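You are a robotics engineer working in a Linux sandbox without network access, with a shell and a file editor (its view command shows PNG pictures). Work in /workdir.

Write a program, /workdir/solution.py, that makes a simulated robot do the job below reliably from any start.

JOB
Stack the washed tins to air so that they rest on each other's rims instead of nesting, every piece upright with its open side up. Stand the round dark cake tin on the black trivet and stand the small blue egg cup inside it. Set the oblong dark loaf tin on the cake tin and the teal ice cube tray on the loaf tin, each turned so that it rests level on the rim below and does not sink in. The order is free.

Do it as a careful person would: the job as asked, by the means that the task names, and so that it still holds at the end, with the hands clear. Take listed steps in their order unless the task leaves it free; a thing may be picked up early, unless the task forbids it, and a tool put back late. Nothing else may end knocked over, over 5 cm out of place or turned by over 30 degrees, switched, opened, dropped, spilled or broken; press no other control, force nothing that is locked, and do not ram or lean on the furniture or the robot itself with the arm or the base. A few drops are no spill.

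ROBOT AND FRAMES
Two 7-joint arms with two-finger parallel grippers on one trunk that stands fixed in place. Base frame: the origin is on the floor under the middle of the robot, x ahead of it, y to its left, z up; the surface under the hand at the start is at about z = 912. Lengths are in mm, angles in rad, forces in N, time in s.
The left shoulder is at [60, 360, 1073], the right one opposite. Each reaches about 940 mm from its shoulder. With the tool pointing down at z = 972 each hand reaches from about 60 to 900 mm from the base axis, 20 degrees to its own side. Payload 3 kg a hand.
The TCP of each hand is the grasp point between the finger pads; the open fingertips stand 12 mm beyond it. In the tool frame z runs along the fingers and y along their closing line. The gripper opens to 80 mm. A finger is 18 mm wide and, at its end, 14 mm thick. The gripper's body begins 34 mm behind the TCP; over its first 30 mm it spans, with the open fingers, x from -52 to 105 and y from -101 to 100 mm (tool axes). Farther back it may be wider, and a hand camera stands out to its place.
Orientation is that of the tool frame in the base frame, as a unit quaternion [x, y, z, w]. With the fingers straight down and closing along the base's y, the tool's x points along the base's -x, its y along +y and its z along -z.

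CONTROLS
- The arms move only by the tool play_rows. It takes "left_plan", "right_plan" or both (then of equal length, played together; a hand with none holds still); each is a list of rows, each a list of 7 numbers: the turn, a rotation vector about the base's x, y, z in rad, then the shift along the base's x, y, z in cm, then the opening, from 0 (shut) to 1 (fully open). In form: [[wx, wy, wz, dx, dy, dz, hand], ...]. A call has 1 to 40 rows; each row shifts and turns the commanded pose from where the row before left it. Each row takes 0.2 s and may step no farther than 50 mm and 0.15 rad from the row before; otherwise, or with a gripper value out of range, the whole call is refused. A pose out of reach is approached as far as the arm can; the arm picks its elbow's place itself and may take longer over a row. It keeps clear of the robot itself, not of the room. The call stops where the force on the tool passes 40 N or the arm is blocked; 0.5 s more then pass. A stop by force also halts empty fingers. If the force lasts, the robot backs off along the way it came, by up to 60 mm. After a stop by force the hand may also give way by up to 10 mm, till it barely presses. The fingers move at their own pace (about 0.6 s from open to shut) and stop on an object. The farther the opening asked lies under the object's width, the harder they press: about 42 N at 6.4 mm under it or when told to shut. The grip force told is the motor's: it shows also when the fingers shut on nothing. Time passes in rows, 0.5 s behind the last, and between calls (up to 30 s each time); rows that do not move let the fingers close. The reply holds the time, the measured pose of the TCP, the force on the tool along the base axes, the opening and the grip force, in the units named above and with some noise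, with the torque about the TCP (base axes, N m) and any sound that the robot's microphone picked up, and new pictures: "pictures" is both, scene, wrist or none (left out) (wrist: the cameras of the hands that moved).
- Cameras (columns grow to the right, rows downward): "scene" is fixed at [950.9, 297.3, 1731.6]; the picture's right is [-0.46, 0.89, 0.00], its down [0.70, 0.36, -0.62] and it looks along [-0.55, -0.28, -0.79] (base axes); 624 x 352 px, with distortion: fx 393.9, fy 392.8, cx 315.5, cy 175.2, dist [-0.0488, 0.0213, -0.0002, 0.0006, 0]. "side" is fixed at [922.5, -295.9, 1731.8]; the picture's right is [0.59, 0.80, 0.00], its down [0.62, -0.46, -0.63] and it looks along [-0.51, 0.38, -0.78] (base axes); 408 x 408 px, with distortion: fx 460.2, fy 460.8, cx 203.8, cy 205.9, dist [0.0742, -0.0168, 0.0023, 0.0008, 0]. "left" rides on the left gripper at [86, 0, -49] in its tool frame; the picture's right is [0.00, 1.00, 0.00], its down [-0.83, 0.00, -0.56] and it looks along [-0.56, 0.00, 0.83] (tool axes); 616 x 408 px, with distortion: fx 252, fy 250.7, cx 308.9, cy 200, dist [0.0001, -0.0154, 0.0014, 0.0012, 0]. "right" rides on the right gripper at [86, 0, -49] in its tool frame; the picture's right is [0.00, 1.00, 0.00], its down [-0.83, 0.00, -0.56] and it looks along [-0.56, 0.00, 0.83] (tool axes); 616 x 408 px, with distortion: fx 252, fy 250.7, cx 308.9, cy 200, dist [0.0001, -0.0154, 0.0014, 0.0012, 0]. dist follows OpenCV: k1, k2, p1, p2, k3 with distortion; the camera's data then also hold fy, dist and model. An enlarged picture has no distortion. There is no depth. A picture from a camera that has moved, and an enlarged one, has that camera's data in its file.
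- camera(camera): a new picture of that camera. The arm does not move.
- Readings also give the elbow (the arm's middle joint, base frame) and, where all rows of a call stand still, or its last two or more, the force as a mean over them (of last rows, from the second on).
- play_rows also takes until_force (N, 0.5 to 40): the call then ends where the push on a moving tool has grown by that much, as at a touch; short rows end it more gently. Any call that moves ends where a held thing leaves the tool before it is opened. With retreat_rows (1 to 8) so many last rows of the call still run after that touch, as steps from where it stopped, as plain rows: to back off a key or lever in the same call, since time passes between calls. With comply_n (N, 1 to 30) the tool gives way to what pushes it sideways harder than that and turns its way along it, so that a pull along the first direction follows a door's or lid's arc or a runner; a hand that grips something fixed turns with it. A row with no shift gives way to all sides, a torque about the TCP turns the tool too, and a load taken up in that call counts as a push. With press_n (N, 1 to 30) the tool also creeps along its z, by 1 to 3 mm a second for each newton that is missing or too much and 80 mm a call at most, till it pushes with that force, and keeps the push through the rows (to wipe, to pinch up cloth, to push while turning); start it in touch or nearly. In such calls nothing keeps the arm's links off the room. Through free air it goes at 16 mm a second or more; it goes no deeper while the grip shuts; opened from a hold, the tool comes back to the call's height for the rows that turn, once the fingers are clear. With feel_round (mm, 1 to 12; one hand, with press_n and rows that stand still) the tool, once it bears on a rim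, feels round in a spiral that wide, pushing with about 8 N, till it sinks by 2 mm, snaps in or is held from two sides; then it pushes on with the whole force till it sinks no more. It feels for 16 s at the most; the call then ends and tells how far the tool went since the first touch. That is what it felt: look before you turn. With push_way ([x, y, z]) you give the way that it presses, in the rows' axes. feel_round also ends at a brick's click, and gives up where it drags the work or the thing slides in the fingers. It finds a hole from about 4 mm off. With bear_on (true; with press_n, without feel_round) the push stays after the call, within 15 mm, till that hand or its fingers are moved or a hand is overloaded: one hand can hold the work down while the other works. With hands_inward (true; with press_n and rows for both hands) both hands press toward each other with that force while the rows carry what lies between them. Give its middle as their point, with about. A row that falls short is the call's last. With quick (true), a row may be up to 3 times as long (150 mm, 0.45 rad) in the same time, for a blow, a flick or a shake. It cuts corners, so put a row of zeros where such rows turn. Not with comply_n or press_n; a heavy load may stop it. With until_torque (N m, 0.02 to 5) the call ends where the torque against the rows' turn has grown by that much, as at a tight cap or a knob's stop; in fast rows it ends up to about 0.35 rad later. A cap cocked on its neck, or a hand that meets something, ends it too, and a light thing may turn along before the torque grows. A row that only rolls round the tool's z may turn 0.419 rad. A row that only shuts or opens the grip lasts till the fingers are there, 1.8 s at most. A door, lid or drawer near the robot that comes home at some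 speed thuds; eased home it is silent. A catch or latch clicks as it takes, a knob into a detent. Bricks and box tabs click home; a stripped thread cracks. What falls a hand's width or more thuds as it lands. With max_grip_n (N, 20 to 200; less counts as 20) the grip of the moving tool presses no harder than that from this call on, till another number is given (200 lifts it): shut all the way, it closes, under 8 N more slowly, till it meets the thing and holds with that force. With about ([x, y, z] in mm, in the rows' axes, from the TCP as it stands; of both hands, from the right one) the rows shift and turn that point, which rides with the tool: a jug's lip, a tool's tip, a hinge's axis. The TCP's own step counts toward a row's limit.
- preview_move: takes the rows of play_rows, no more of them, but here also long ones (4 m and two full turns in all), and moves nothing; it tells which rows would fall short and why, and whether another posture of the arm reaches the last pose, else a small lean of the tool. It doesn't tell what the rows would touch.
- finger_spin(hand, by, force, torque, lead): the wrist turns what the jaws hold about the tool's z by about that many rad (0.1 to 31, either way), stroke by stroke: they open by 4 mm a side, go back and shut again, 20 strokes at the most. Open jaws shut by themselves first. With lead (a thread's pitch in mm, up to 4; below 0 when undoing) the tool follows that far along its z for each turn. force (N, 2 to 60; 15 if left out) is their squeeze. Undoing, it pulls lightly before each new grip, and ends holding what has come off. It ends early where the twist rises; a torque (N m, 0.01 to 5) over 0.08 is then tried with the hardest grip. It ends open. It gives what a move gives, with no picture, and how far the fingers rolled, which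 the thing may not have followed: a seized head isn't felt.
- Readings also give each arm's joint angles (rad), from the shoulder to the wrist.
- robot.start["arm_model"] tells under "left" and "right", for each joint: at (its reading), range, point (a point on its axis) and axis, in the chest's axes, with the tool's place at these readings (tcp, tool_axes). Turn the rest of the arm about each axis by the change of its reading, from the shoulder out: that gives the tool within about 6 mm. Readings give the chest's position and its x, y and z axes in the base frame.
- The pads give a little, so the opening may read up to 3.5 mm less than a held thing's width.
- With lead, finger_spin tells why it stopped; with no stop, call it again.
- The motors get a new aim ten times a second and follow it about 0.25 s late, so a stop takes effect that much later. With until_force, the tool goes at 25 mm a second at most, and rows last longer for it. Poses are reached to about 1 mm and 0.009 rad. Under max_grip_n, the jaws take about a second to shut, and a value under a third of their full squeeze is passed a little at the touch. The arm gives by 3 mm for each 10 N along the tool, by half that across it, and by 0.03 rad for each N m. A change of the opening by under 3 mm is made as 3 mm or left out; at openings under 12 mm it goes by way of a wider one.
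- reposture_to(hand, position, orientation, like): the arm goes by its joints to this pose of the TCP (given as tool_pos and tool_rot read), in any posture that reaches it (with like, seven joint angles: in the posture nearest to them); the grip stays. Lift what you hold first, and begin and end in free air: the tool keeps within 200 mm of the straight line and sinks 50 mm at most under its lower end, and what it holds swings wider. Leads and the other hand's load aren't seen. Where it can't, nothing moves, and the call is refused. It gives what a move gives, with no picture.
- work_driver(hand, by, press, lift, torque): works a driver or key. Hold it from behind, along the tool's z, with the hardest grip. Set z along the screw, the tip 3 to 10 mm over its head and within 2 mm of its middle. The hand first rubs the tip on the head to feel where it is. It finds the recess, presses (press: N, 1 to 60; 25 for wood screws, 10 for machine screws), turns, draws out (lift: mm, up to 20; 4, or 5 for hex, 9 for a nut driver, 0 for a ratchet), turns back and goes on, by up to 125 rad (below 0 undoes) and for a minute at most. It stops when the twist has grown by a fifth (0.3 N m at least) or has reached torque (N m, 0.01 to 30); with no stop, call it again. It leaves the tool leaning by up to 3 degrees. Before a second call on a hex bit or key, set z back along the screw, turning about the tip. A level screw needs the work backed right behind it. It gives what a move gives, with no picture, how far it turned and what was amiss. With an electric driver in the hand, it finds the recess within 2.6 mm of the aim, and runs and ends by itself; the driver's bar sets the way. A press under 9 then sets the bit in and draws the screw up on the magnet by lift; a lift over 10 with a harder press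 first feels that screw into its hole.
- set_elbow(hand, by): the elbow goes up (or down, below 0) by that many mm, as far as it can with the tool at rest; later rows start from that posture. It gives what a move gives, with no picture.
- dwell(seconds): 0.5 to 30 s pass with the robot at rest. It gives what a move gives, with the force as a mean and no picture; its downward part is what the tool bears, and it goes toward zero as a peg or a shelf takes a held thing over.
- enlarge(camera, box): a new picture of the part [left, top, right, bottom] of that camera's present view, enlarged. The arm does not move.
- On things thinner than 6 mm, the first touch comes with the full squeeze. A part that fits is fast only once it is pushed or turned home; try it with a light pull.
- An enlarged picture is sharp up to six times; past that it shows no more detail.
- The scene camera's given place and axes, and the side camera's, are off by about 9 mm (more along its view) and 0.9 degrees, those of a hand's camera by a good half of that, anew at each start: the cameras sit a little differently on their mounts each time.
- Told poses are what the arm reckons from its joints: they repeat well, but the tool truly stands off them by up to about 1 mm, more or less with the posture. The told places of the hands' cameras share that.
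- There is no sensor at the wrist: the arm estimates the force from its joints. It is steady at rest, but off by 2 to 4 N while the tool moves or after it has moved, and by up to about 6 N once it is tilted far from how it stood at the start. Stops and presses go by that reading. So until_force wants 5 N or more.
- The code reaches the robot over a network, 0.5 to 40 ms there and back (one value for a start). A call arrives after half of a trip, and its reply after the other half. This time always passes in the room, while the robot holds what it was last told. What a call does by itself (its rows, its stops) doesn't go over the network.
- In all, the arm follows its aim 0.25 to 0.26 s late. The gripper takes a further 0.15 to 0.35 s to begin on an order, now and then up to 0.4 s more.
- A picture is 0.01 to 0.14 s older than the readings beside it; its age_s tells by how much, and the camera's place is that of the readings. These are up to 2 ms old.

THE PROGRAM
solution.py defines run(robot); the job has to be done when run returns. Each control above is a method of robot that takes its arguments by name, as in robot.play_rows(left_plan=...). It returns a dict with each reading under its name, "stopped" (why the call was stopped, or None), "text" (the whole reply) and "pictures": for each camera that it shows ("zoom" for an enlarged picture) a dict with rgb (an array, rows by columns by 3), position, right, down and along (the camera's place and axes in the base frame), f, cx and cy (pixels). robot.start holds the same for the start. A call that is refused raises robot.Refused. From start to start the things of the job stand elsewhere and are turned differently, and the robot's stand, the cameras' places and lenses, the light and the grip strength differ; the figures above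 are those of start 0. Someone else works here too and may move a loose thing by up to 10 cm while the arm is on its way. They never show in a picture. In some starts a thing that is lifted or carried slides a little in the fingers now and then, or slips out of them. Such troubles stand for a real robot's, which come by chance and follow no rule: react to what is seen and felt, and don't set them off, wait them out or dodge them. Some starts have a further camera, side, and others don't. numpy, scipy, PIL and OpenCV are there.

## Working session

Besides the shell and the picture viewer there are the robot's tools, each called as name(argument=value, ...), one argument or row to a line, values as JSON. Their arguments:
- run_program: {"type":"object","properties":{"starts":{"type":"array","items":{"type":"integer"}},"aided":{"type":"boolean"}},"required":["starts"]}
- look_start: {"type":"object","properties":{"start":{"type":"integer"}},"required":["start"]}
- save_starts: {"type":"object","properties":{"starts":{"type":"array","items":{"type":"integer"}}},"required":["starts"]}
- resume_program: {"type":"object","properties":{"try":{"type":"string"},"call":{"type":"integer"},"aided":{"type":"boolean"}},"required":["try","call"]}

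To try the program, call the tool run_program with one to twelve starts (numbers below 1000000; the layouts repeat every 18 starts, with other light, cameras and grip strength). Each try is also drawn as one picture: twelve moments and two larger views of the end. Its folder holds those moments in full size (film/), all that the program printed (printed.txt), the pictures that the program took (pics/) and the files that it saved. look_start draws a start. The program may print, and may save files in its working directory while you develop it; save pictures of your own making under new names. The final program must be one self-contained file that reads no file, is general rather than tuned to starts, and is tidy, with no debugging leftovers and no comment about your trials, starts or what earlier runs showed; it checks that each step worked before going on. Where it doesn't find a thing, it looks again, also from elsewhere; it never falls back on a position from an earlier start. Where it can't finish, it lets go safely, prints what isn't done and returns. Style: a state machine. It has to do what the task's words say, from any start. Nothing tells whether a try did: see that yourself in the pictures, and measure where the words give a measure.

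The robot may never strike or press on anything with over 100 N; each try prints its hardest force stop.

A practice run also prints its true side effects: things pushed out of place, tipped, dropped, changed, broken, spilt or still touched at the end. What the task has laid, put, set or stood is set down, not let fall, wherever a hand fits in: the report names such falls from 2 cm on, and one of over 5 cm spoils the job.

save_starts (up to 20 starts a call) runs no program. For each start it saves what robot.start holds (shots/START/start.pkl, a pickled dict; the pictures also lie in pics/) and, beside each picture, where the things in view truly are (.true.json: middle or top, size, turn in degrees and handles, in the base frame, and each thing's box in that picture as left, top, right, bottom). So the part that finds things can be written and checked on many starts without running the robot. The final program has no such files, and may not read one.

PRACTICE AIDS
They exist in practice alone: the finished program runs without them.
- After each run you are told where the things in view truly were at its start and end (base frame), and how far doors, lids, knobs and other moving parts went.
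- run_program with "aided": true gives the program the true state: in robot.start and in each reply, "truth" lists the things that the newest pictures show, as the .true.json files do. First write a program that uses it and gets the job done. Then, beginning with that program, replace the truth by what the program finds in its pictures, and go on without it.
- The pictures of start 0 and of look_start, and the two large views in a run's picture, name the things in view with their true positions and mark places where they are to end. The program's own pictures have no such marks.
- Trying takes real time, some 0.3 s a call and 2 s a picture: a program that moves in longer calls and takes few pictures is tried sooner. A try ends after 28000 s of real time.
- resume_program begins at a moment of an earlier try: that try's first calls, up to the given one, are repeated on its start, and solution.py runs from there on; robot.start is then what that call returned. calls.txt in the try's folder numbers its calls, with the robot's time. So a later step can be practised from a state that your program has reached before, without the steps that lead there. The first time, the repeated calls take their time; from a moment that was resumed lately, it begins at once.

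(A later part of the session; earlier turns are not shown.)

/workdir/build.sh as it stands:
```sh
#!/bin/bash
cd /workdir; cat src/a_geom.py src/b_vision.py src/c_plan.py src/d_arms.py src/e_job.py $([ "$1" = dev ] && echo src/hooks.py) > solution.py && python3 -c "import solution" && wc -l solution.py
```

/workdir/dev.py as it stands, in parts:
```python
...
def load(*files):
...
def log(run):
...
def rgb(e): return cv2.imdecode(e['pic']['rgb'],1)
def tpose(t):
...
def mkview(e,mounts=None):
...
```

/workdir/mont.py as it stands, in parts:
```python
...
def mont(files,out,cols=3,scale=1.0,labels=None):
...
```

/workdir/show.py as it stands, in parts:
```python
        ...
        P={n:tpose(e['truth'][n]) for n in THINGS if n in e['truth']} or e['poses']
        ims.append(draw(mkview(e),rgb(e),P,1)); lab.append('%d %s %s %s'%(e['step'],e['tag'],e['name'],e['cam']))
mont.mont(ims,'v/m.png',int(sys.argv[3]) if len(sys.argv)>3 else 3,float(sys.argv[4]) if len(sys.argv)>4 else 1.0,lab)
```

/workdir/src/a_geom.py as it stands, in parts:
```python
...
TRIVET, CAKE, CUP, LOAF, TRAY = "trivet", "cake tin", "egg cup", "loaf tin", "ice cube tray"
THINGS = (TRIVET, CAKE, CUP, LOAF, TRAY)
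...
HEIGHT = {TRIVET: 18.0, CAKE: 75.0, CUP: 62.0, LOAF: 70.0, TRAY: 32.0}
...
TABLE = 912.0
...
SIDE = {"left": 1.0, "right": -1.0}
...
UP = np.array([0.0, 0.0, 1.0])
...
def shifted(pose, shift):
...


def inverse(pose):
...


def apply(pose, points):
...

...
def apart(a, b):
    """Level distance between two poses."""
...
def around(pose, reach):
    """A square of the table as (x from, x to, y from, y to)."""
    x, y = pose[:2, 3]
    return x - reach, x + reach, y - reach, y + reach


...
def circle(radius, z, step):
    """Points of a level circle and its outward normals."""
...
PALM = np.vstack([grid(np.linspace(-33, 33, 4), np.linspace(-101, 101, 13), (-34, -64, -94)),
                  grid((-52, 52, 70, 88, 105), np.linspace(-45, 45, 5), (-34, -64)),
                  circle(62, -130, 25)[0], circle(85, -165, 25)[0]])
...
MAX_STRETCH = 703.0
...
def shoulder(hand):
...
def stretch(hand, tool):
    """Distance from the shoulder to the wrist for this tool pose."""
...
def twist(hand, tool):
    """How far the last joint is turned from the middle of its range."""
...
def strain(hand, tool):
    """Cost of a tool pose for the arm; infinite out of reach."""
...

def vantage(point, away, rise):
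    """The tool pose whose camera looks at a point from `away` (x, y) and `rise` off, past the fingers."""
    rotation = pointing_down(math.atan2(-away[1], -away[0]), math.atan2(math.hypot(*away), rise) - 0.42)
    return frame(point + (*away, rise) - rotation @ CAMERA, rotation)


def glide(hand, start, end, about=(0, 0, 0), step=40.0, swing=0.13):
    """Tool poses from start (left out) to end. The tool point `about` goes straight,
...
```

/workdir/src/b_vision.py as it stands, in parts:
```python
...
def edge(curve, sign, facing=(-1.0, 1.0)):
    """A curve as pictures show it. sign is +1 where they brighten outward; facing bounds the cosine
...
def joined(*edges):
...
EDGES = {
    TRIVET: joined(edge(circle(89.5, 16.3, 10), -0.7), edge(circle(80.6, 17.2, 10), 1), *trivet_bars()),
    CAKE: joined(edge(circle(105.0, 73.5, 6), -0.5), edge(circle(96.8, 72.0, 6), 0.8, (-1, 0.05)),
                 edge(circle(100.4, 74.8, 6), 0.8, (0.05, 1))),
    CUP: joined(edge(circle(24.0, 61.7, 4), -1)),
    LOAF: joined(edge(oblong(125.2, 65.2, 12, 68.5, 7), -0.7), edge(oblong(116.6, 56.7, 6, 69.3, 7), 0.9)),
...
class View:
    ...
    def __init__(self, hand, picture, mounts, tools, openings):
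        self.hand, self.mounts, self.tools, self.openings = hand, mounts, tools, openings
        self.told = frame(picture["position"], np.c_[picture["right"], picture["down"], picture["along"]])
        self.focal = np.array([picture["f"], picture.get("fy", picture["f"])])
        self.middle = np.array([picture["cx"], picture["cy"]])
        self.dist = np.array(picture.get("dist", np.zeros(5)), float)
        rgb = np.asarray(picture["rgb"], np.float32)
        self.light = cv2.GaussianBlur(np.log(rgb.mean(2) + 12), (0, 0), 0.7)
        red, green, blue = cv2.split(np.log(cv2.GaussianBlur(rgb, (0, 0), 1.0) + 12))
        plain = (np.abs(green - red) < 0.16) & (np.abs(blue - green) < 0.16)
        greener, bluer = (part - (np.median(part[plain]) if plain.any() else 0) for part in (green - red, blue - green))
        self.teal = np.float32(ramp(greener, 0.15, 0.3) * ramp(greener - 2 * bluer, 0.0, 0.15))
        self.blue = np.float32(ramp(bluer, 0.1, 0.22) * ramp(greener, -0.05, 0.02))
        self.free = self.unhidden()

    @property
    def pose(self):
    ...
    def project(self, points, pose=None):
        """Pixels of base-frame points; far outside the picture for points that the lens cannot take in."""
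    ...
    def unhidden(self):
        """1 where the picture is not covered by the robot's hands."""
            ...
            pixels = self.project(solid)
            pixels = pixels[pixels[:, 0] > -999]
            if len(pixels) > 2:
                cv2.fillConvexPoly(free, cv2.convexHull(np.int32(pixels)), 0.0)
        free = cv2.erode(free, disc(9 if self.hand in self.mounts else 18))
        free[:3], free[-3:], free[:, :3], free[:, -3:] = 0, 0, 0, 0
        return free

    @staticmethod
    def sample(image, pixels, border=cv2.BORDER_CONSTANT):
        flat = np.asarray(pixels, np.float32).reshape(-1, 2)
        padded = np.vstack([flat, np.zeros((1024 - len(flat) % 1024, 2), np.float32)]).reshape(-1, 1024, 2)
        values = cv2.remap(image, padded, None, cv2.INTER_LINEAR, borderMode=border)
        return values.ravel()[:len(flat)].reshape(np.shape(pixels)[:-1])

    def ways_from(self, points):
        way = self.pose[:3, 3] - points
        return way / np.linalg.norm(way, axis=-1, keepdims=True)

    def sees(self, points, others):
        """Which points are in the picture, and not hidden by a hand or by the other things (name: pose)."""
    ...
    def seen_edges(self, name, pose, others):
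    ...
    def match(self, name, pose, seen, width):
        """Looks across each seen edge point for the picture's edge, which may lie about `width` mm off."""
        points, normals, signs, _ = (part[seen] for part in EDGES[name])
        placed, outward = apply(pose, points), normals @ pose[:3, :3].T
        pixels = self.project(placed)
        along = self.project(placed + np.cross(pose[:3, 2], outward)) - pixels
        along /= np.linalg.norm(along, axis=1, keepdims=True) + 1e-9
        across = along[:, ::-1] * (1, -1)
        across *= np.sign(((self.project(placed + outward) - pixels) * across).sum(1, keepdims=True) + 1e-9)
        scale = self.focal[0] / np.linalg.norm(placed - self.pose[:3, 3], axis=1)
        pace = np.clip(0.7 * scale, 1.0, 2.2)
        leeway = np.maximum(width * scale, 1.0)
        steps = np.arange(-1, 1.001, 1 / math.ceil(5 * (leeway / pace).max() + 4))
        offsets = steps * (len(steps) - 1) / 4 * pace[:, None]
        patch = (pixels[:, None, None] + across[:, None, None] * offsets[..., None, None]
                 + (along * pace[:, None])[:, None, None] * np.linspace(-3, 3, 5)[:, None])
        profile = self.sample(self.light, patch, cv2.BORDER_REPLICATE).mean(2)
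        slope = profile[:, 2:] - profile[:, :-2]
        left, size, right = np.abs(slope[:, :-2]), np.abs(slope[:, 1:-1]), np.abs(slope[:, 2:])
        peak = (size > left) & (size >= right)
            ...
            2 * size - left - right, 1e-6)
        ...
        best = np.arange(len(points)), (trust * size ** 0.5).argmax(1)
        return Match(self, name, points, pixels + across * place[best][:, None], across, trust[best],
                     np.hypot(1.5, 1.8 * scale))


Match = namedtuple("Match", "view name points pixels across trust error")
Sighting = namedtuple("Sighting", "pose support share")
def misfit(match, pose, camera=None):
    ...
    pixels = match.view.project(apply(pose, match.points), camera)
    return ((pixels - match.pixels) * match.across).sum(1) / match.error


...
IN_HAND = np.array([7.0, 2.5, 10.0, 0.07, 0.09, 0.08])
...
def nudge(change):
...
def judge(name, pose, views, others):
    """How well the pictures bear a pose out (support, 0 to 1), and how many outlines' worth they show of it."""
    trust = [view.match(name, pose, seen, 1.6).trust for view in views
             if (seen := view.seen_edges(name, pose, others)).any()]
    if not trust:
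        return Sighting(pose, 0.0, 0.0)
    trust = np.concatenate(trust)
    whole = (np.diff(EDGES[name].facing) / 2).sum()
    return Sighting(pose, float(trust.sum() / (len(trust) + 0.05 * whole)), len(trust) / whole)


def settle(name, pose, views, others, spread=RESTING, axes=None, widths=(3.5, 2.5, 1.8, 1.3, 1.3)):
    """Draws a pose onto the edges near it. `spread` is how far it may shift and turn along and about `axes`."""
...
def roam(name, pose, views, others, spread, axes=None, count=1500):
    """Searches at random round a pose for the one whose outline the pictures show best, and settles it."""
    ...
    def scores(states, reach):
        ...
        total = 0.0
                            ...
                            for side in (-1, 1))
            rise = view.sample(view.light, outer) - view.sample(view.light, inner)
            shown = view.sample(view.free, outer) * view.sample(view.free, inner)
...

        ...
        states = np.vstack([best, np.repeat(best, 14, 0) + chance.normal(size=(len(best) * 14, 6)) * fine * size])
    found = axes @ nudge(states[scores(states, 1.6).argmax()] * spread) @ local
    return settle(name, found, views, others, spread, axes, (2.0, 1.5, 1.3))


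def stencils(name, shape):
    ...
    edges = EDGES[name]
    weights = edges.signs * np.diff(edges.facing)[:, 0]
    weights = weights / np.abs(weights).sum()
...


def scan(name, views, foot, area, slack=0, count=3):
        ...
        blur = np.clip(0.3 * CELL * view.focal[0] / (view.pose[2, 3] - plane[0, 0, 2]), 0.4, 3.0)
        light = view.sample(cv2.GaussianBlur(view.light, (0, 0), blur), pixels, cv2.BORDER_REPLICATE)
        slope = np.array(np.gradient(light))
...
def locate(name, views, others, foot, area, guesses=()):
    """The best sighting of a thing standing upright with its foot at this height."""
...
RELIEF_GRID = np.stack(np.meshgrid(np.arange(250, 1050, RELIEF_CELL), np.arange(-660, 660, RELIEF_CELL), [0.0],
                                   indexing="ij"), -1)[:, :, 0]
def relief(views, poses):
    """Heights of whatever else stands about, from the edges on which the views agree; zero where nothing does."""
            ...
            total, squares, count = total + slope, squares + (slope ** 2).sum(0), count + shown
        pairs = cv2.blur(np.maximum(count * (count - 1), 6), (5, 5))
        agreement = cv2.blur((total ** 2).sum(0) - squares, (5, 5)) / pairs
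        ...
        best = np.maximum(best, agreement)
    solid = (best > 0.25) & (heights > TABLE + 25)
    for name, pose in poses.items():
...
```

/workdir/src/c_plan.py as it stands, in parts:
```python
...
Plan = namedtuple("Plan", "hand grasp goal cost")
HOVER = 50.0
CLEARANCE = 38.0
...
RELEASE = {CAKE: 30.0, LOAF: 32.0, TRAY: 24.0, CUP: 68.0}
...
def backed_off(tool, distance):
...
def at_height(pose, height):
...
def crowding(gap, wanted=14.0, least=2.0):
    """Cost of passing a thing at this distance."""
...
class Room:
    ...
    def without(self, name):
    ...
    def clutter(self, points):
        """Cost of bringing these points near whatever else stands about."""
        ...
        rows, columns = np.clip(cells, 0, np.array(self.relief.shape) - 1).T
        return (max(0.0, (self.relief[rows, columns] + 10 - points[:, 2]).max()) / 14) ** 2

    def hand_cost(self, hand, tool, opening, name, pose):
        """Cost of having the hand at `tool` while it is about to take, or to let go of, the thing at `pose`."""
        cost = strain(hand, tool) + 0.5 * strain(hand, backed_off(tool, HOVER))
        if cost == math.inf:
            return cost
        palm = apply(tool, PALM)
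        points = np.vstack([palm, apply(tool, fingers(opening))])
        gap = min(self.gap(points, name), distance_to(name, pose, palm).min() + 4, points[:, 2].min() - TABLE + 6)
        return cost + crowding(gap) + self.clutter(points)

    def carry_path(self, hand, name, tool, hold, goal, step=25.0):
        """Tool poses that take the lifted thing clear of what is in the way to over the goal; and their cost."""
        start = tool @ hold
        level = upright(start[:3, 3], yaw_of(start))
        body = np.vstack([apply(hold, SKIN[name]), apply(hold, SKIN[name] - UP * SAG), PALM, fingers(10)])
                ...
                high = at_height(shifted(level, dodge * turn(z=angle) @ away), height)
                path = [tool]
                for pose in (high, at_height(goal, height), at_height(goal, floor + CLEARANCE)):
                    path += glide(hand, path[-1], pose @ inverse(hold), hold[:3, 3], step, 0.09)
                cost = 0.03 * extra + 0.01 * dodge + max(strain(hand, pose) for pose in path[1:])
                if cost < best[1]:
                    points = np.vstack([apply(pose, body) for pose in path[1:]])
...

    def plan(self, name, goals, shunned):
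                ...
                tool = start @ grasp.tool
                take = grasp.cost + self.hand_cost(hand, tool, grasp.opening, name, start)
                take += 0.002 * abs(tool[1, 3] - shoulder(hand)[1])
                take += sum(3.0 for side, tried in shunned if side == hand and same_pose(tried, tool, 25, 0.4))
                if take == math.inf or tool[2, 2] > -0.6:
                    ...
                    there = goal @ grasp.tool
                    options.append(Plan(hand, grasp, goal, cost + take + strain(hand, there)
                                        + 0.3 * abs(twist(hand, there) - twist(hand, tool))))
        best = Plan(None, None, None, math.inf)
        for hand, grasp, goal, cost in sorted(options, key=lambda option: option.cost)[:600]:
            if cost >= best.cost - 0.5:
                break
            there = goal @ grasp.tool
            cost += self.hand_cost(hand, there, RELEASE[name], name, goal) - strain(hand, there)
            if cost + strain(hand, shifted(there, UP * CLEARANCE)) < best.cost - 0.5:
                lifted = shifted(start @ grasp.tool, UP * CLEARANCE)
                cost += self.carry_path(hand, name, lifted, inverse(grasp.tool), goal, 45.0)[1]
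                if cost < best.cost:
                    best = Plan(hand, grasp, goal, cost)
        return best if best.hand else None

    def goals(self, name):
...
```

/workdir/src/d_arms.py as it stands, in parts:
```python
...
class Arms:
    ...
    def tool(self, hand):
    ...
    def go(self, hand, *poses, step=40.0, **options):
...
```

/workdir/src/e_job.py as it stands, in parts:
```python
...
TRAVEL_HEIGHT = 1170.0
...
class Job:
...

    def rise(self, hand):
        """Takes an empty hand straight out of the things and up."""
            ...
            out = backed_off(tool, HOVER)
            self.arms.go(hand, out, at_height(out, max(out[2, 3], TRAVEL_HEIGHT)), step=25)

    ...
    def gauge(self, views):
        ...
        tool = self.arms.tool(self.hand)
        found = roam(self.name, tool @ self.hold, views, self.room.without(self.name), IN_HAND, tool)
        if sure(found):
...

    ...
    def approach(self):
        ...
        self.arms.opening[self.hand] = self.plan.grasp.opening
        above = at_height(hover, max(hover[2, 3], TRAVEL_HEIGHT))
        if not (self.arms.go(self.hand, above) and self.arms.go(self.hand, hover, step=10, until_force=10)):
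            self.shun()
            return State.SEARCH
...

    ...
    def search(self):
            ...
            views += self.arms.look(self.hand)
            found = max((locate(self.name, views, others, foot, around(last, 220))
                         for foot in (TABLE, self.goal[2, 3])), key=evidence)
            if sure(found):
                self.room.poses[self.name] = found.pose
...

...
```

View /workdir/v/m.png

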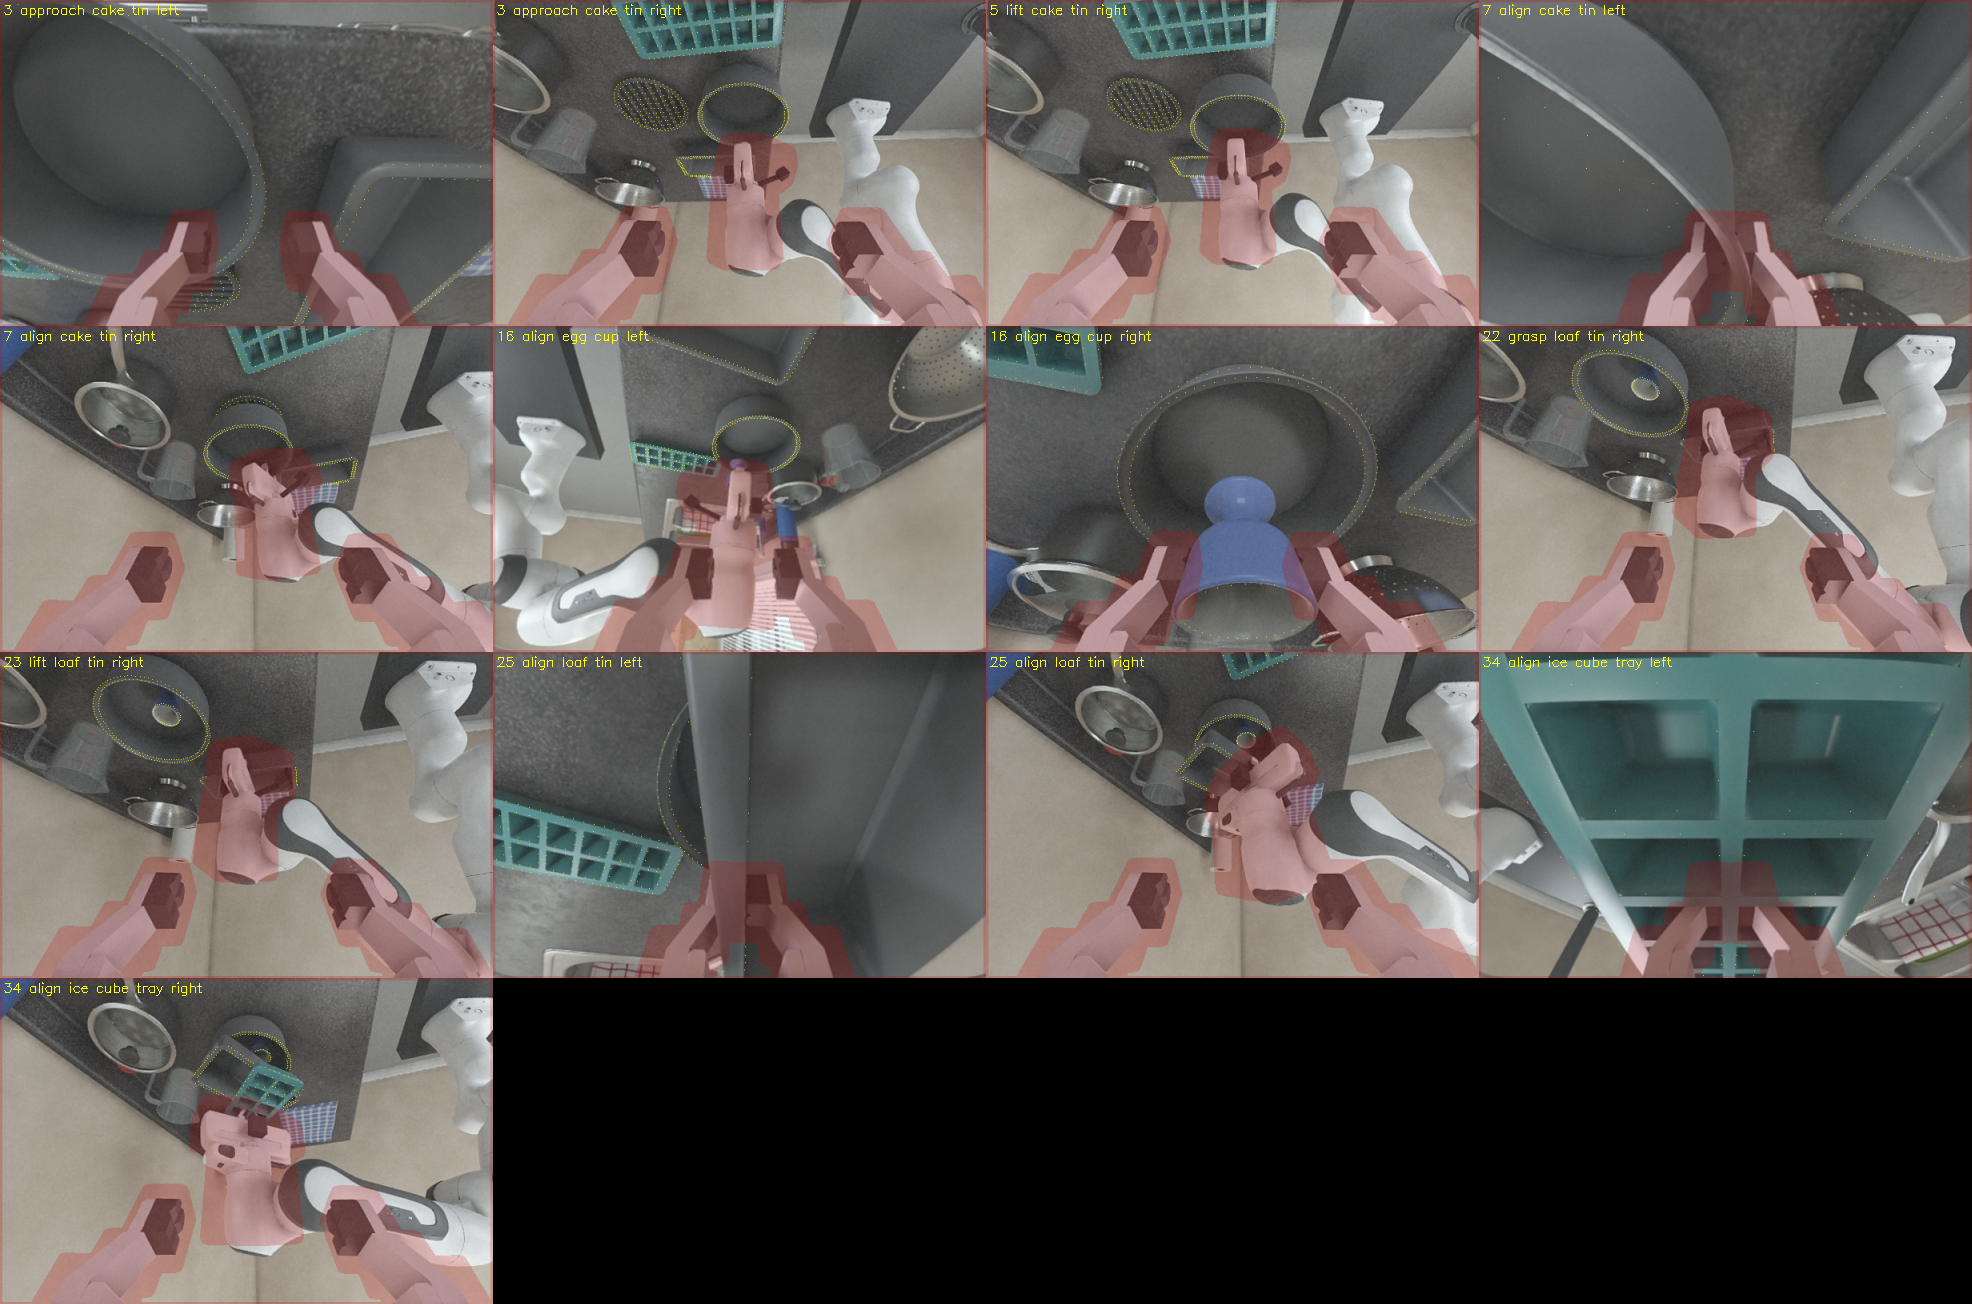

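View /workdir/v/r.png

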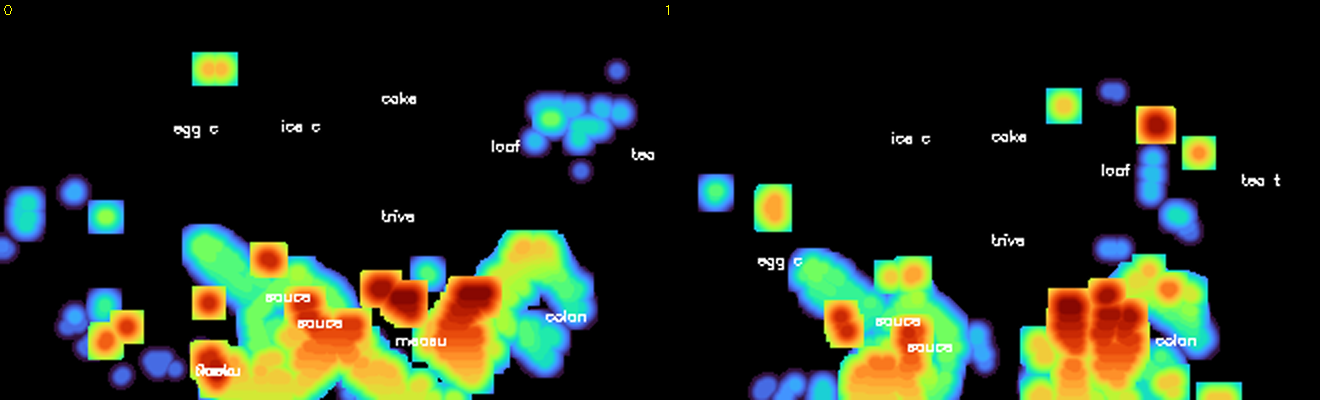

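```bash
cd /workdir && cat > t7.py <<'E'
from dev import *
ims=[]
for run,steps in (('005_start0',(12,13,16,19)),('005_start5',(12,13))):
  for e in log(run):
    if e['step'] in steps and e['cam']=='right':
        v=mkview(e); p=tpose(e['truth'][CUP]); s=settle(CUP,p,[v],{},np.array([3,3,3,.002,.002,.002])); p=s.pose
        c=v.project(apply(p,[[0,0,31]]))[0]; r=v.focal[0]*55/np.linalg.norm(v.pose[:3,3]-p[:3,3]-UP*31); k=300/r
        M=np.array([[k,0,300-k*c[0]],[0,k,300-k*c[1]]]); im=cv2.warpAffine(((rgb(e)[...,::-1]/255.)**0.7*255).astype(np.uint8),M,(600,600),flags=cv2.INTER_CUBIC)
        for rad,z in ((24,61.7),(18,0.5),(20,0.5),(17,25)):
            for u in v.project(apply(p,circle(rad,z,3)[0])): cv2.circle(im,tuple(np.int32(np.rint(M@np.r_[u,1]))),1,(0,255,255) if rad!=20 else (0,0,255),-1)
        ims.append(im)
mont.mont(ims,'v/m.png',3,1)
E
python3 t7.py
```

```text
(no output)
```

View /workdir/v/m.png

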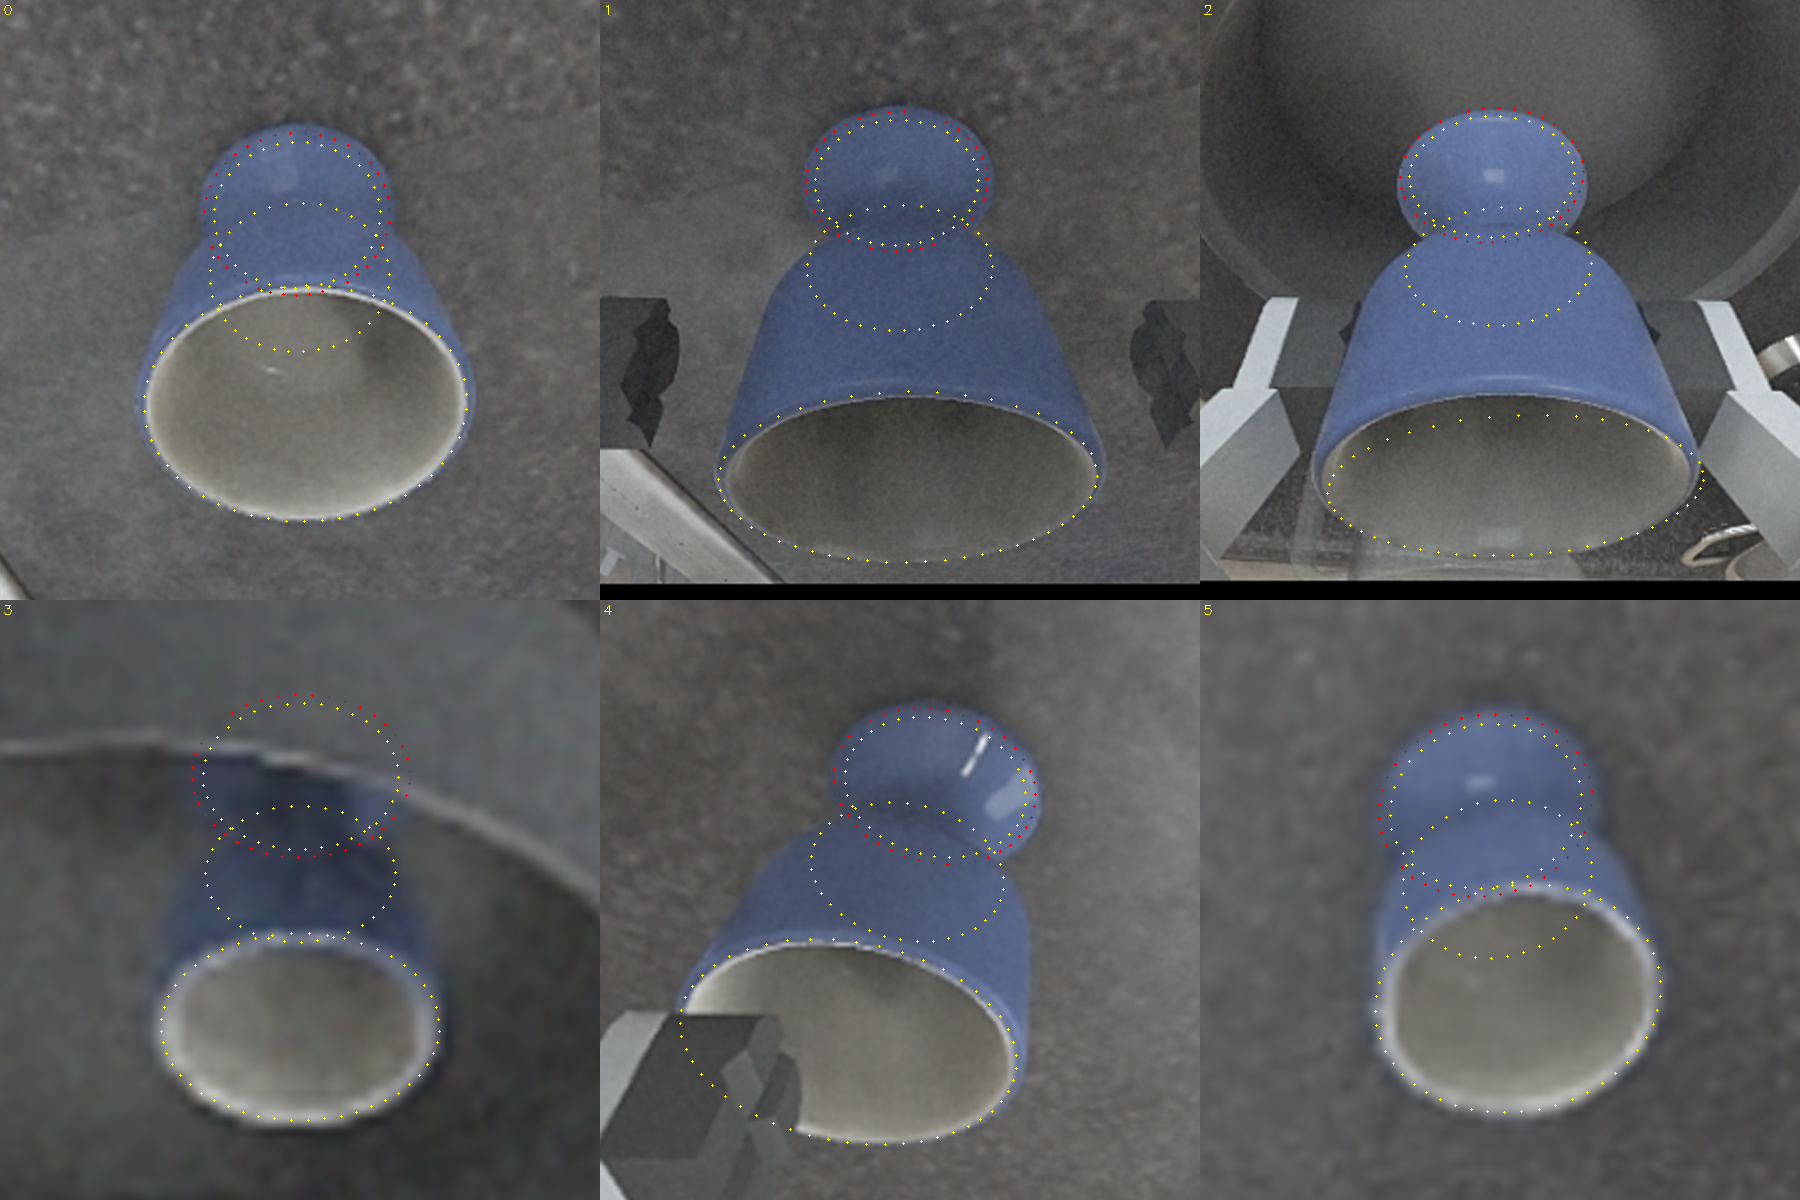

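```bash
cd /workdir && python3 - <<'E'
b=open('src/b_vision.py').read()
def rep(x,y,cnt=1):
    global b
    assert b.count(x)>=1,x
    b=b.replace(x,y)
rep("CUP: joined(edge(circle(24.0, 61.7, 4), -1)),","CUP: joined(edge(circle(23.8, 61.8, 4), -1), edge(circle(21.0, 1.5, 4), 1, (0.2, 1))),")
rep('''        self.free = self.unhidden()

    @property''','''        self.shade = {name: self.light - 1.5 * (blue - red) if name == CUP else self.light for name in THINGS}
        self.free = self.unhidden()

    @property''')
rep("profile = self.sample(self.light, patch","profile = self.sample(self.shade[name], patch")
rep("rise = view.sample(view.light, outer) - view.sample(view.light, inner)","rise = view.sample(view.shade[name], outer) - view.sample(view.shade[name], inner)")
rep("light = view.sample(cv2.GaussianBlur(view.light, (0, 0), blur), pixels","light = view.sample(cv2.GaussianBlur(view.shade[name], (0, 0), blur), pixels")
rep("weights = edges.signs * np.diff(edges.facing)[:, 0]","weights = edges.signs * np.diff(edges.facing)[:, 0] * (edges.points[:, 2] > HEIGHT[name] - 5)")
rep('''                     np.hypot(1.5, 1.8 * scale))''','''                     np.hypot(1.5, 1.8 * scale))''')
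rep('''    trust = [view.match(name, pose, seen, 1.6).trust for view in views
             if (seen := view.seen_edges(name, pose, others)).any()]
    if not trust:
        return Sighting(pose, 0.0, 0.0)
    trust = np.concatenate(trust)
    whole = (np.diff(EDGES[name].facing) / 2).sum()
    return Sighting(pose, float(trust.sum() / (len(trust) + 0.05 * whole)), len(trust) / whole)
''','''    matches = [view.match(name, pose, seen, 1.6) for view in views
               if (seen := view.seen_edges(name, pose, others)).any()]
    if not matches:
        return Sighting(pose, 0.0, 0.0)
    trust = np.concatenate([match.trust for match in matches])
    sharpness = np.concatenate([np.minimum(match.scale, 0.8) ** 2 for match in matches])
    share = len(trust) / (np.diff(EDGES[name].facing) / 2).sum()
    return Sighting(pose, float(np.average(trust, weights=sharpness)) * share / (share + 0.05), share)
''')
rep('''        return Match(self, name, points, pixels + across * place[best][:, None], across, trust[best],
                     np.hypot(1.5, 1.8 * scale))
''','''        return Match(self, name, points, pixels + across * place[best][:, None], across, trust[best], scale)
''')
rep('"view name points pixels across trust error"','"view name points pixels across trust scale"')
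rep(".sum(1) / match.error",".sum(1) / np.hypot(1.5, 1.8 * match.scale)")
rep('''    found = axes @ nudge(states[scores(states, 1.6).argmax()] * spread) @ local
    return settle(name, found, views, others, spread, axes, (2.0, 1.5, 1.3))
''','''    guesses = [np.zeros(6)]
    for state in states[np.argsort(-scores(states, 1.6))]:
        if len(guesses) < 5 and all(np.linalg.norm((state - guess) / fine) > 1.2 for guess in guesses):
            guesses.append(state)
    sightings = [settle(name, axes @ nudge(guess * spread) @ local, views, others, spread, axes, (2.0, 1.5, 1.3))
                 for guess in guesses]
    return max(sightings, key=lambda sighting: sighting.support)
''')
open('src/b_vision.py','w').write(b)
E
cat > t6.py <<'E'
from dev import *
CAL=pickle.load(open('cal.pkl','rb'))
def sweep(views):
    soft=[cv2.GaussianBlur(view.light, (0, 0), 1.0) for view in views]; A=[];C=[]
    zs=np.arange(TABLE, TABLE + 220, 7)
    for z in zs:
        total, squares, count = 0.0, 0.0, 0.0
        for view, light in zip(views, soft):
            pixels = view.project(RELIEF_GRID + UP * z)
            shown = np.float32(view.sample(view.free, pixels) > 0.99)
            slope = np.array(np.gradient(view.sample(light, pixels, cv2.BORDER_REPLICATE)))
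            slope *= shown / np.sqrt((slope ** 2).sum(0) + 0.06 ** 2)
            total, squares, count = total + slope, squares + (slope ** 2).sum(0), count + shown
        A.append(cv2.blur((total ** 2).sum(0) - squares, (5, 5))); C.append(count)
    return zs,np.array(A),np.array(C)
out=[]
for r in ('005_start0','005_start5'):
    L=log(r); V=[mkview(e,L[8]['mounts']) for e in L[:8]]; out.append((r,sweep(V),L[7]['truth'],[(v.hand,v.pose,v.focal,v.middle) for v in V]))
pickle.dump(out,open('/tmp/sweep.pkl','wb'))
E
python3 t6.py; cat > t6b.py <<'E'
from dev import *
ims=[];lab=[]
for r,(zs,A,C),T,V in pickle.load(open('/tmp/sweep.pkl','rb')):
  for floor,thr,distinct in ((6,.25,0),(14,.22,0),(20,.2,0)):
    S=A/np.array([cv2.blur(np.maximum(c*(c-1),floor),(5,5)) for c in C])
    b=S.max(0); h=zs[S.argmax(0)]
    im=cv2.applyColorMap(np.uint8(np.clip((h-912)/220*255,0,255)),cv2.COLORMAP_TURBO); im[b<thr]=0
    for n,t in T.items():
        c=t.get('centre') or t.get('top')
        if c: cv2.putText(im,n[:5],(int((c[1]+660)/4),int((c[0]-250)/4)),0,0.25,(255,255,255))
    ims.append(im); lab.append('%s %s %s'%(r,floor,thr))
mont.mont(ims,'v/m.png',3,2,lab)
E
python3 t6b.py
```

```text
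(no output)
```

View /workdir/v/m.png

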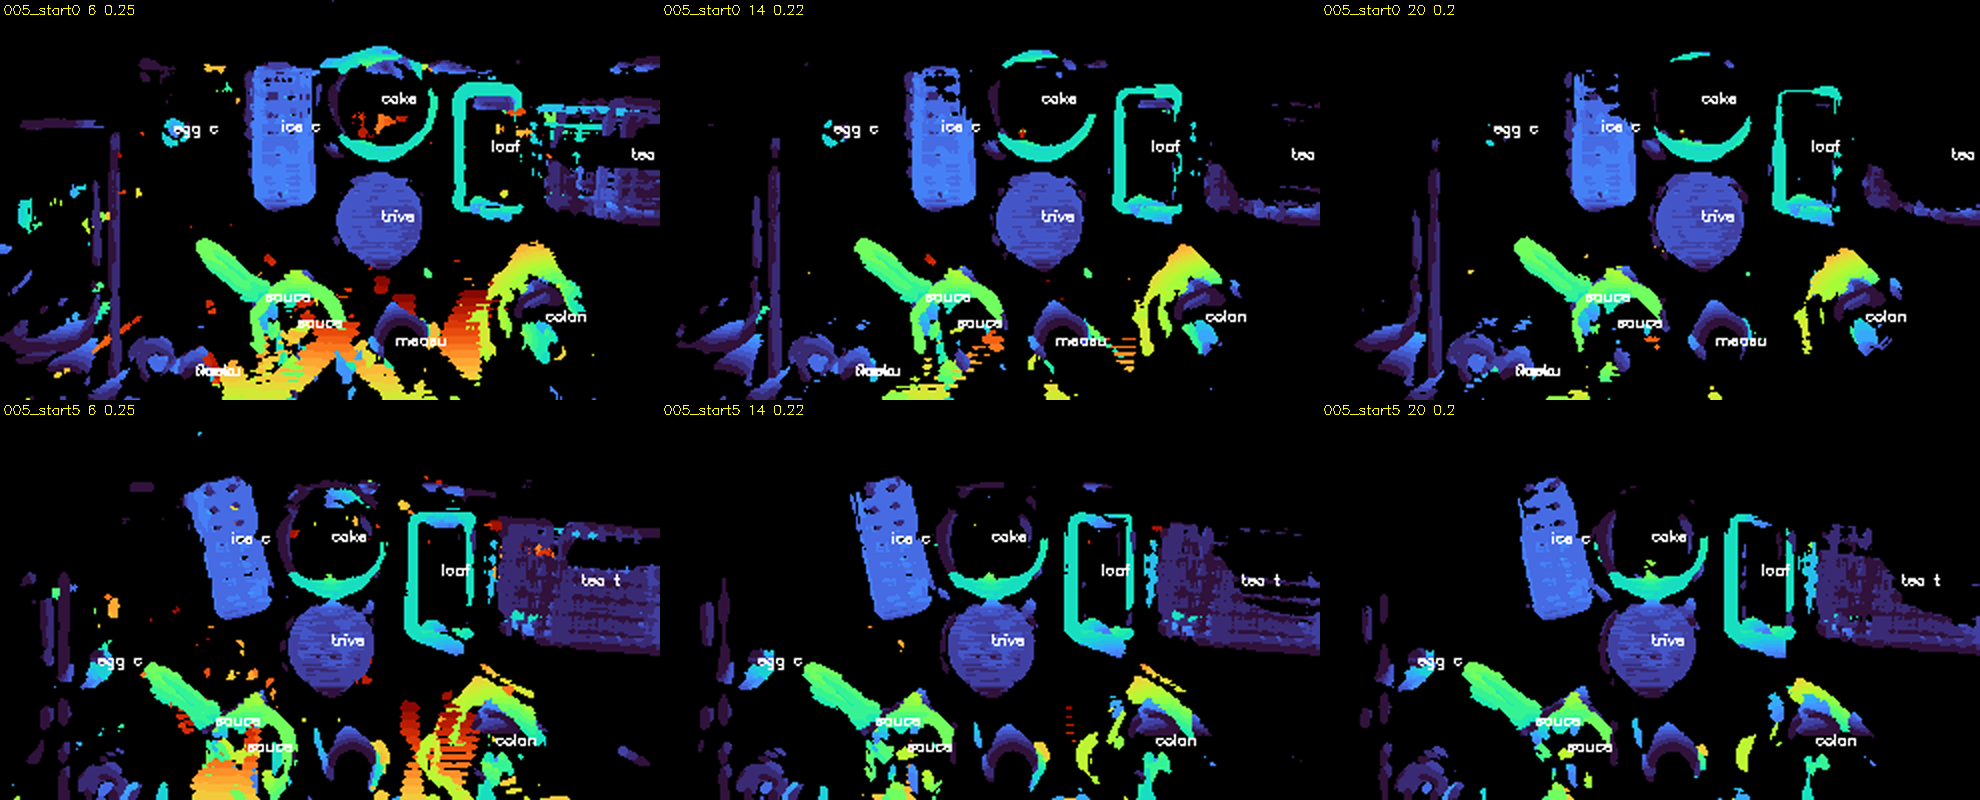

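```bash
cd /workdir && cat > ed.py <<'E'
class Ed:
    def __init__(s,f): s.f='/workdir/src/'+f; s.t=open(s.f).read()
    def __enter__(s): return s.rep
    def rep(s,x,y):
        assert s.t.count(x)==1,(s.t.count(x),x)
        s.t=s.t.replace(x,y)
    def __exit__(s,e,*a):
        if not e: open(s.f,'w').write(s.t)
E
python3 - <<'E'
from ed import Ed
with Ed('b_vision.py') as rep:
    rep("np.maximum(count * (count - 1), 6)","np.maximum(count * (count - 1), 20)")
    rep("solid = (best > 0.25)","solid = (best > 0.2)")
with Ed('a_geom.py') as rep:
    rep('''def vantage(''','''def drawn_in(hand, tool):
    """The tool pose, drawn level toward the shoulder as far as the arm's length demands."""
    way = (shoulder(hand) - tool[:3, 3]) * (1, 1, 0)
    poses = [shifted(tool, way * part) for part in np.arange(0, 0.5, 0.01)]
    return next((pose for pose in poses if stretch(hand, pose) < MAX_STRETCH - 12), tool)


def vantage(''')
    rep('''    x, y = pose[:2, 3]
    return x - reach, x + reach, y - reach, y + reach
''','''    x, y = pose[:2, 3]
    return x - reach, x + reach, y - reach, y + reach
''')
with Ed('c_plan.py') as rep:
    rep('''        return (max(0.0, (self.relief[rows, columns] + 10 - points[:, 2]).max()) / 14) ** 2
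''','''        return max(0.0, (self.relief[rows, columns] + 10 - points[:, 2]).max()) / 6
''')
    rep('''        return cost + crowding(gap) + self.clutter(points)
''','''        if name in (CAKE, LOAF):
            x, y = (tool[:2, 3] - pose[:2, 3]) / apart(tool, pose)
            cost += 1.5 * max(0.0, -SIDE[hand] * y) + 1.5 * max(0.0, x - 0.3)
        return cost + crowding(gap) + self.clutter(points)
''')
    rep('''        """Cost of having the hand at `tool` while it is about to take, or to let go of, the thing at `pose`."""
''','''        """Cost of having the hand at `tool` while it is about to take, or to let go of, the thing at `pose`.
        A tin is best held on the side that hides least of it from the other hand's camera."""
''')
    rep('''                path = [tool]
                for pose in (high, at_height(goal, height), at_height(goal, floor + CLEARANCE)):
                    path += glide(hand, path[-1], pose @ inverse(hold), hold[:3, 3], step, 0.09)
''','''                path = [tool]
                for pose in (drawn_in(hand, high @ grasp), at_height(goal, height) @ grasp,
                             at_height(goal, floor + CLEARANCE) @ grasp):
                    path += glide(hand, path[-1], pose, hold[:3, 3], step, 0.09)
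''')
    rep("        start = tool @ hold\n","        start, grasp = tool @ hold, inverse(hold)\n")
    rep('''        best = Plan(None, None, None, math.inf)
        for hand, grasp, goal, cost in sorted(options, key=lambda option: option.cost)[:600]:
            if cost >= best.cost - 0.5:
                break
            there = goal @ grasp.tool
            cost += self.hand_cost(hand, there, RELEASE[name], name, goal) - strain(hand, there)
            if cost + strain(hand, shifted(there, UP * CLEARANCE)) < best.cost - 0.5:
                lifted = shifted(start @ grasp.tool, UP * CLEARANCE)
                cost += self.carry_path(hand, name, lifted, inverse(grasp.tool), goal, 45.0)[1]
                if cost < best.cost:
                    best = Plan(hand, grasp, goal, cost)
        return best if best.hand else None
''','''        shortlist = []
        for hand, grasp, goal, cost in sorted(options, key=lambda option: option.cost)[:800]:
            there = goal @ grasp.tool
            cost += self.hand_cost(hand, there, RELEASE[name], name, goal) - strain(hand, there)
            shortlist.append(Plan(hand, grasp, goal, cost))
        best = Plan(None, None, None, math.inf)
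        for rank, (hand, grasp, goal, cost) in enumerate(sorted(shortlist, key=lambda option: option.cost)[:80]):
            if cost >= best.cost - 0.5 or (rank >= 20 and best.hand):
                break
            lifted = shifted(start @ grasp.tool, UP * CLEARANCE)
            cost += self.carry_path(hand, name, lifted, inverse(grasp.tool), goal, 45.0)[1]
            if cost < best.cost:
                best = Plan(hand, grasp, goal, cost)
        return best if best.hand else None
''')
    rep('''                    options.append(Plan(hand, grasp, goal, cost + take + strain(hand, there)
                                        + 0.3 * abs(twist(hand, there) - twist(hand, tool))))
''','''                    cost += strain(hand, there) + 0.5 * strain(hand, shifted(there, UP * CLEARANCE))
                    cost += take + 0.3 * abs(twist(hand, there) - twist(hand, tool))
                    options.append(Plan(hand, grasp, goal, cost))
''')
    rep('''            cost += self.hand_cost(hand, there, RELEASE[name], name, goal) - strain(hand, there)
            shortlist''','''            cost += self.hand_cost(there, RELEASE[name], name, goal, hand)
            shortlist''')
    rep('''take = grasp.cost + self.hand_cost(hand, tool, grasp.opening, name, start)
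                take += 0.002 * abs(tool[1, 3] - shoulder(hand)[1])
''','''take = grasp.cost + strain(hand, tool) + 0.5 * strain(hand, backed_off(tool, HOVER))
                take += self.hand_cost(hand, tool, grasp.opening, name, start)
                take += 0.002 * abs(tool[1, 3] - shoulder(hand)[1])
''')
    rep("self.hand_cost(there, RELEASE[name], name, goal, hand)","self.hand_cost(hand, there, RELEASE[name], name, goal)")
    rep('''        cost = strain(hand, tool) + 0.5 * strain(hand, backed_off(tool, HOVER))
        if cost == math.inf:
            return cost
        palm = apply(tool, PALM)
''','''        palm = apply(tool, PALM)
''')
    rep('''        if name in (CAKE, LOAF):
            x, y = (tool''','''        cost = crowding(gap) + self.clutter(points)
        if name in (CAKE, LOAF):
            x, y = (tool''')
    rep("        return cost + crowding(gap) + self.clutter(points)\n","        return cost\n")
with Ed('e_job.py') as rep:
    rep("self.arms.go(hand, out, at_height(out, max(out[2, 3], TRAVEL_HEIGHT)), step=25)","self.arms.go(hand, out, self.over(hand, out), step=25)")
    rep('''    def rise(self, hand):''','''    @staticmethod
    def over(hand, tool):
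        return drawn_in(hand, at_height(tool, max(tool[2, 3], TRAVEL_HEIGHT)))

    def rise(self, hand):''')
    rep('''        above = at_height(hover, max(hover[2, 3], TRAVEL_HEIGHT))
        if not (self.arms.go(self.hand, above) and self.arms.go(self.hand, hover, step=10, until_force=10)):
''','''        if not (self.arms.go(self.hand, self.over(self.hand, hover))
                and self.arms.go(self.hand, hover, step=10, until_force=10)):
''')
    rep('''            found = max((locate(self.name, views, others, foot, around(last, 220))
                         for foot in (TABLE, self.goal[2, 3])), key=evidence)
''','''            found = max(locate(self.name, views, others, TABLE, around(last, 200)),
                        locate(self.name, views, others, self.goal[2, 3], around(self.goal, 80)), key=evidence)
''')
    rep("found = roam(self.name, tool @ self.hold, views, self.room.without(self.name), IN_HAND, tool)","found = roam(self.name, tool @ self.hold, views, self.room.without(self.name), IN_HAND, tool)")
E
python3 tplan.py && ./build.sh dev
```

```text
0 [690. 100.] cake l c0.4 gc0.0 y-91 s585 0.4s | egg  r c3.1 gc-0.0 y-63 s672 1.4s | loaf l c0.1 gc0.0 y-14 s628 0.2s | ice  l c1.4 gc0.0 y-105 s651 0.1s
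1 [740. 100.] cake l c0.4 gc0.0 y0 s588 0.5s | egg  r c8.9 gc1.4 y-101 s672 1.8s | loaf l c0.4 gc0.0 y22 s624 0.2s | ice  l c2.9 gc1.2 y-67 s671 0.3s
2 [740.   0.] cake l c0.6 gc0.0 y14 s638 0.5s | egg  r c3.4 gc-0.0 y-52 s678 1.9s | loaf l c4.1 gc0.0 y74 s639 0.2s | ice  r c4.7 gc2.4 y-15 s685 0.2s
3 [640.  50.] cake l c0.5 gc0.0 y14 s513 0.6s | egg  r c3.8 gc0.9 y69 s658 1.1s | loaf l c0.1 gc0.0 y160 s604 0.2s | ice  r c1.3 gc0.0 y70 s677 0.2s
4 [740.  50.] cake l c0.5 gc0.0 y0 s643 0.6s | egg cup NONE
5 [740.   0.] cake l c0.6 gc0.0 y14 s638 0.6s | egg  r c3.4 gc-0.0 y49 s678 1.7s | loaf l c3.6 gc0.0 y45 s641 0.2s | ice  r c7.8 gc2.4 y149 s699 0.5s
6 [740. 100.] cake l c0.4 gc0.0 y0 s654 0.6s | egg  r c8.7 gc0.9 y-11 s680 2.1s | loaf l c0.6 gc0.0 y-157 s624 0.2s | ice  l c2.9 gc1.2 y-67 s671 0.3s
7 [690. 100.] cake l c0.4 gc0.0 y0 s583 0.6s | egg  r c3.3 gc-0.0 y137 s672 1.9s | loaf l c0.1 gc0.0 y-14 s628 0.2s | ice  l c1.4 gc0.0 y75 s651 0.2s
8 [740.  50.] cake l c0.5 gc0.0 y0 s643 0.6s | egg cup NONE
9 [740.   0.] cake l c0.6 gc0.0 y-163 s604 0.6s | egg  r c3.3 gc-0.0 y-93 s678 1.8s | loaf r c4.8 gc0.0 y-58 s637 0.3s | ice  r c5.0 gc1.2 y31 s699 0.3s
10 [740. 100.] cake l c0.4 gc0.0 y0 s654 0.7s | egg  r c8.7 gc0.9 y-99 s679 3.0s | loaf l c0.5 gc0.0 y-160 s628 0.2s | ice  l c3.6 gc1.2 y-70 s673 0.2s
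11 [690. 100.] cake l c0.4 gc0.0 y0 s583 0.5s | egg  r c3.1 gc-0.0 y151 s672 1.9s | loaf l c0.1 gc0.0 y-14 s628 0.2s | ice  l c1.3 gc0.0 y75 s651 0.2s
12 [690.  50.] cake l c0.5 gc0.0 y14 s545 0.5s | egg  r c3.0 gc-0.0 y122 s681 1.6s | loaf l c0.1 gc0.0 y174 s630 0.1s | ice  l c2.3 gc0.0 y84 s670 0.2s
13 [690.  50.] cake l c0.4 gc0.0 y-5 s605 0.6s | egg  r c3.0 gc-0.0 y64 s681 1.8s | loaf l c0.1 gc0.0 y-11 s638 0.2s | ice  l c2.3 gc0.0 y78 s670 0.2s
14 [690.  50.] cake l c0.5 gc0.0 y14 s575 0.6s | egg  r c2.9 gc-0.0 y-99 s681 2.1s | loaf l c0.2 gc0.0 y-8 s632 0.2s | ice  r c4.3 gc1.2 y-98 s694 0.2s
15 [740.  50.] cake l c0.5 gc0.0 y0 s643 0.6s | egg cup NONE
16 [740. 100.] cake l c0.4 gc0.0 y0 s588 0.6s | egg  r c8.8 gc0.9 y-169 s683 2.0s | loaf l c0.3 gc0.0 y22 s626 0.2s | ice  l c4.3 gc1.2 y-68 s672 0.3s
17 [690.  50.] cake l c0.5 gc0.0 y14 s545 0.6s | egg  r c3.0 gc-0.0 y-47 s681 1.8s | loaf l c0.2 gc0.0 y-16 s645 0.2s | ice  r c3.7 gc1.2 y-106 s691 0.2s
1275 solution.py
```

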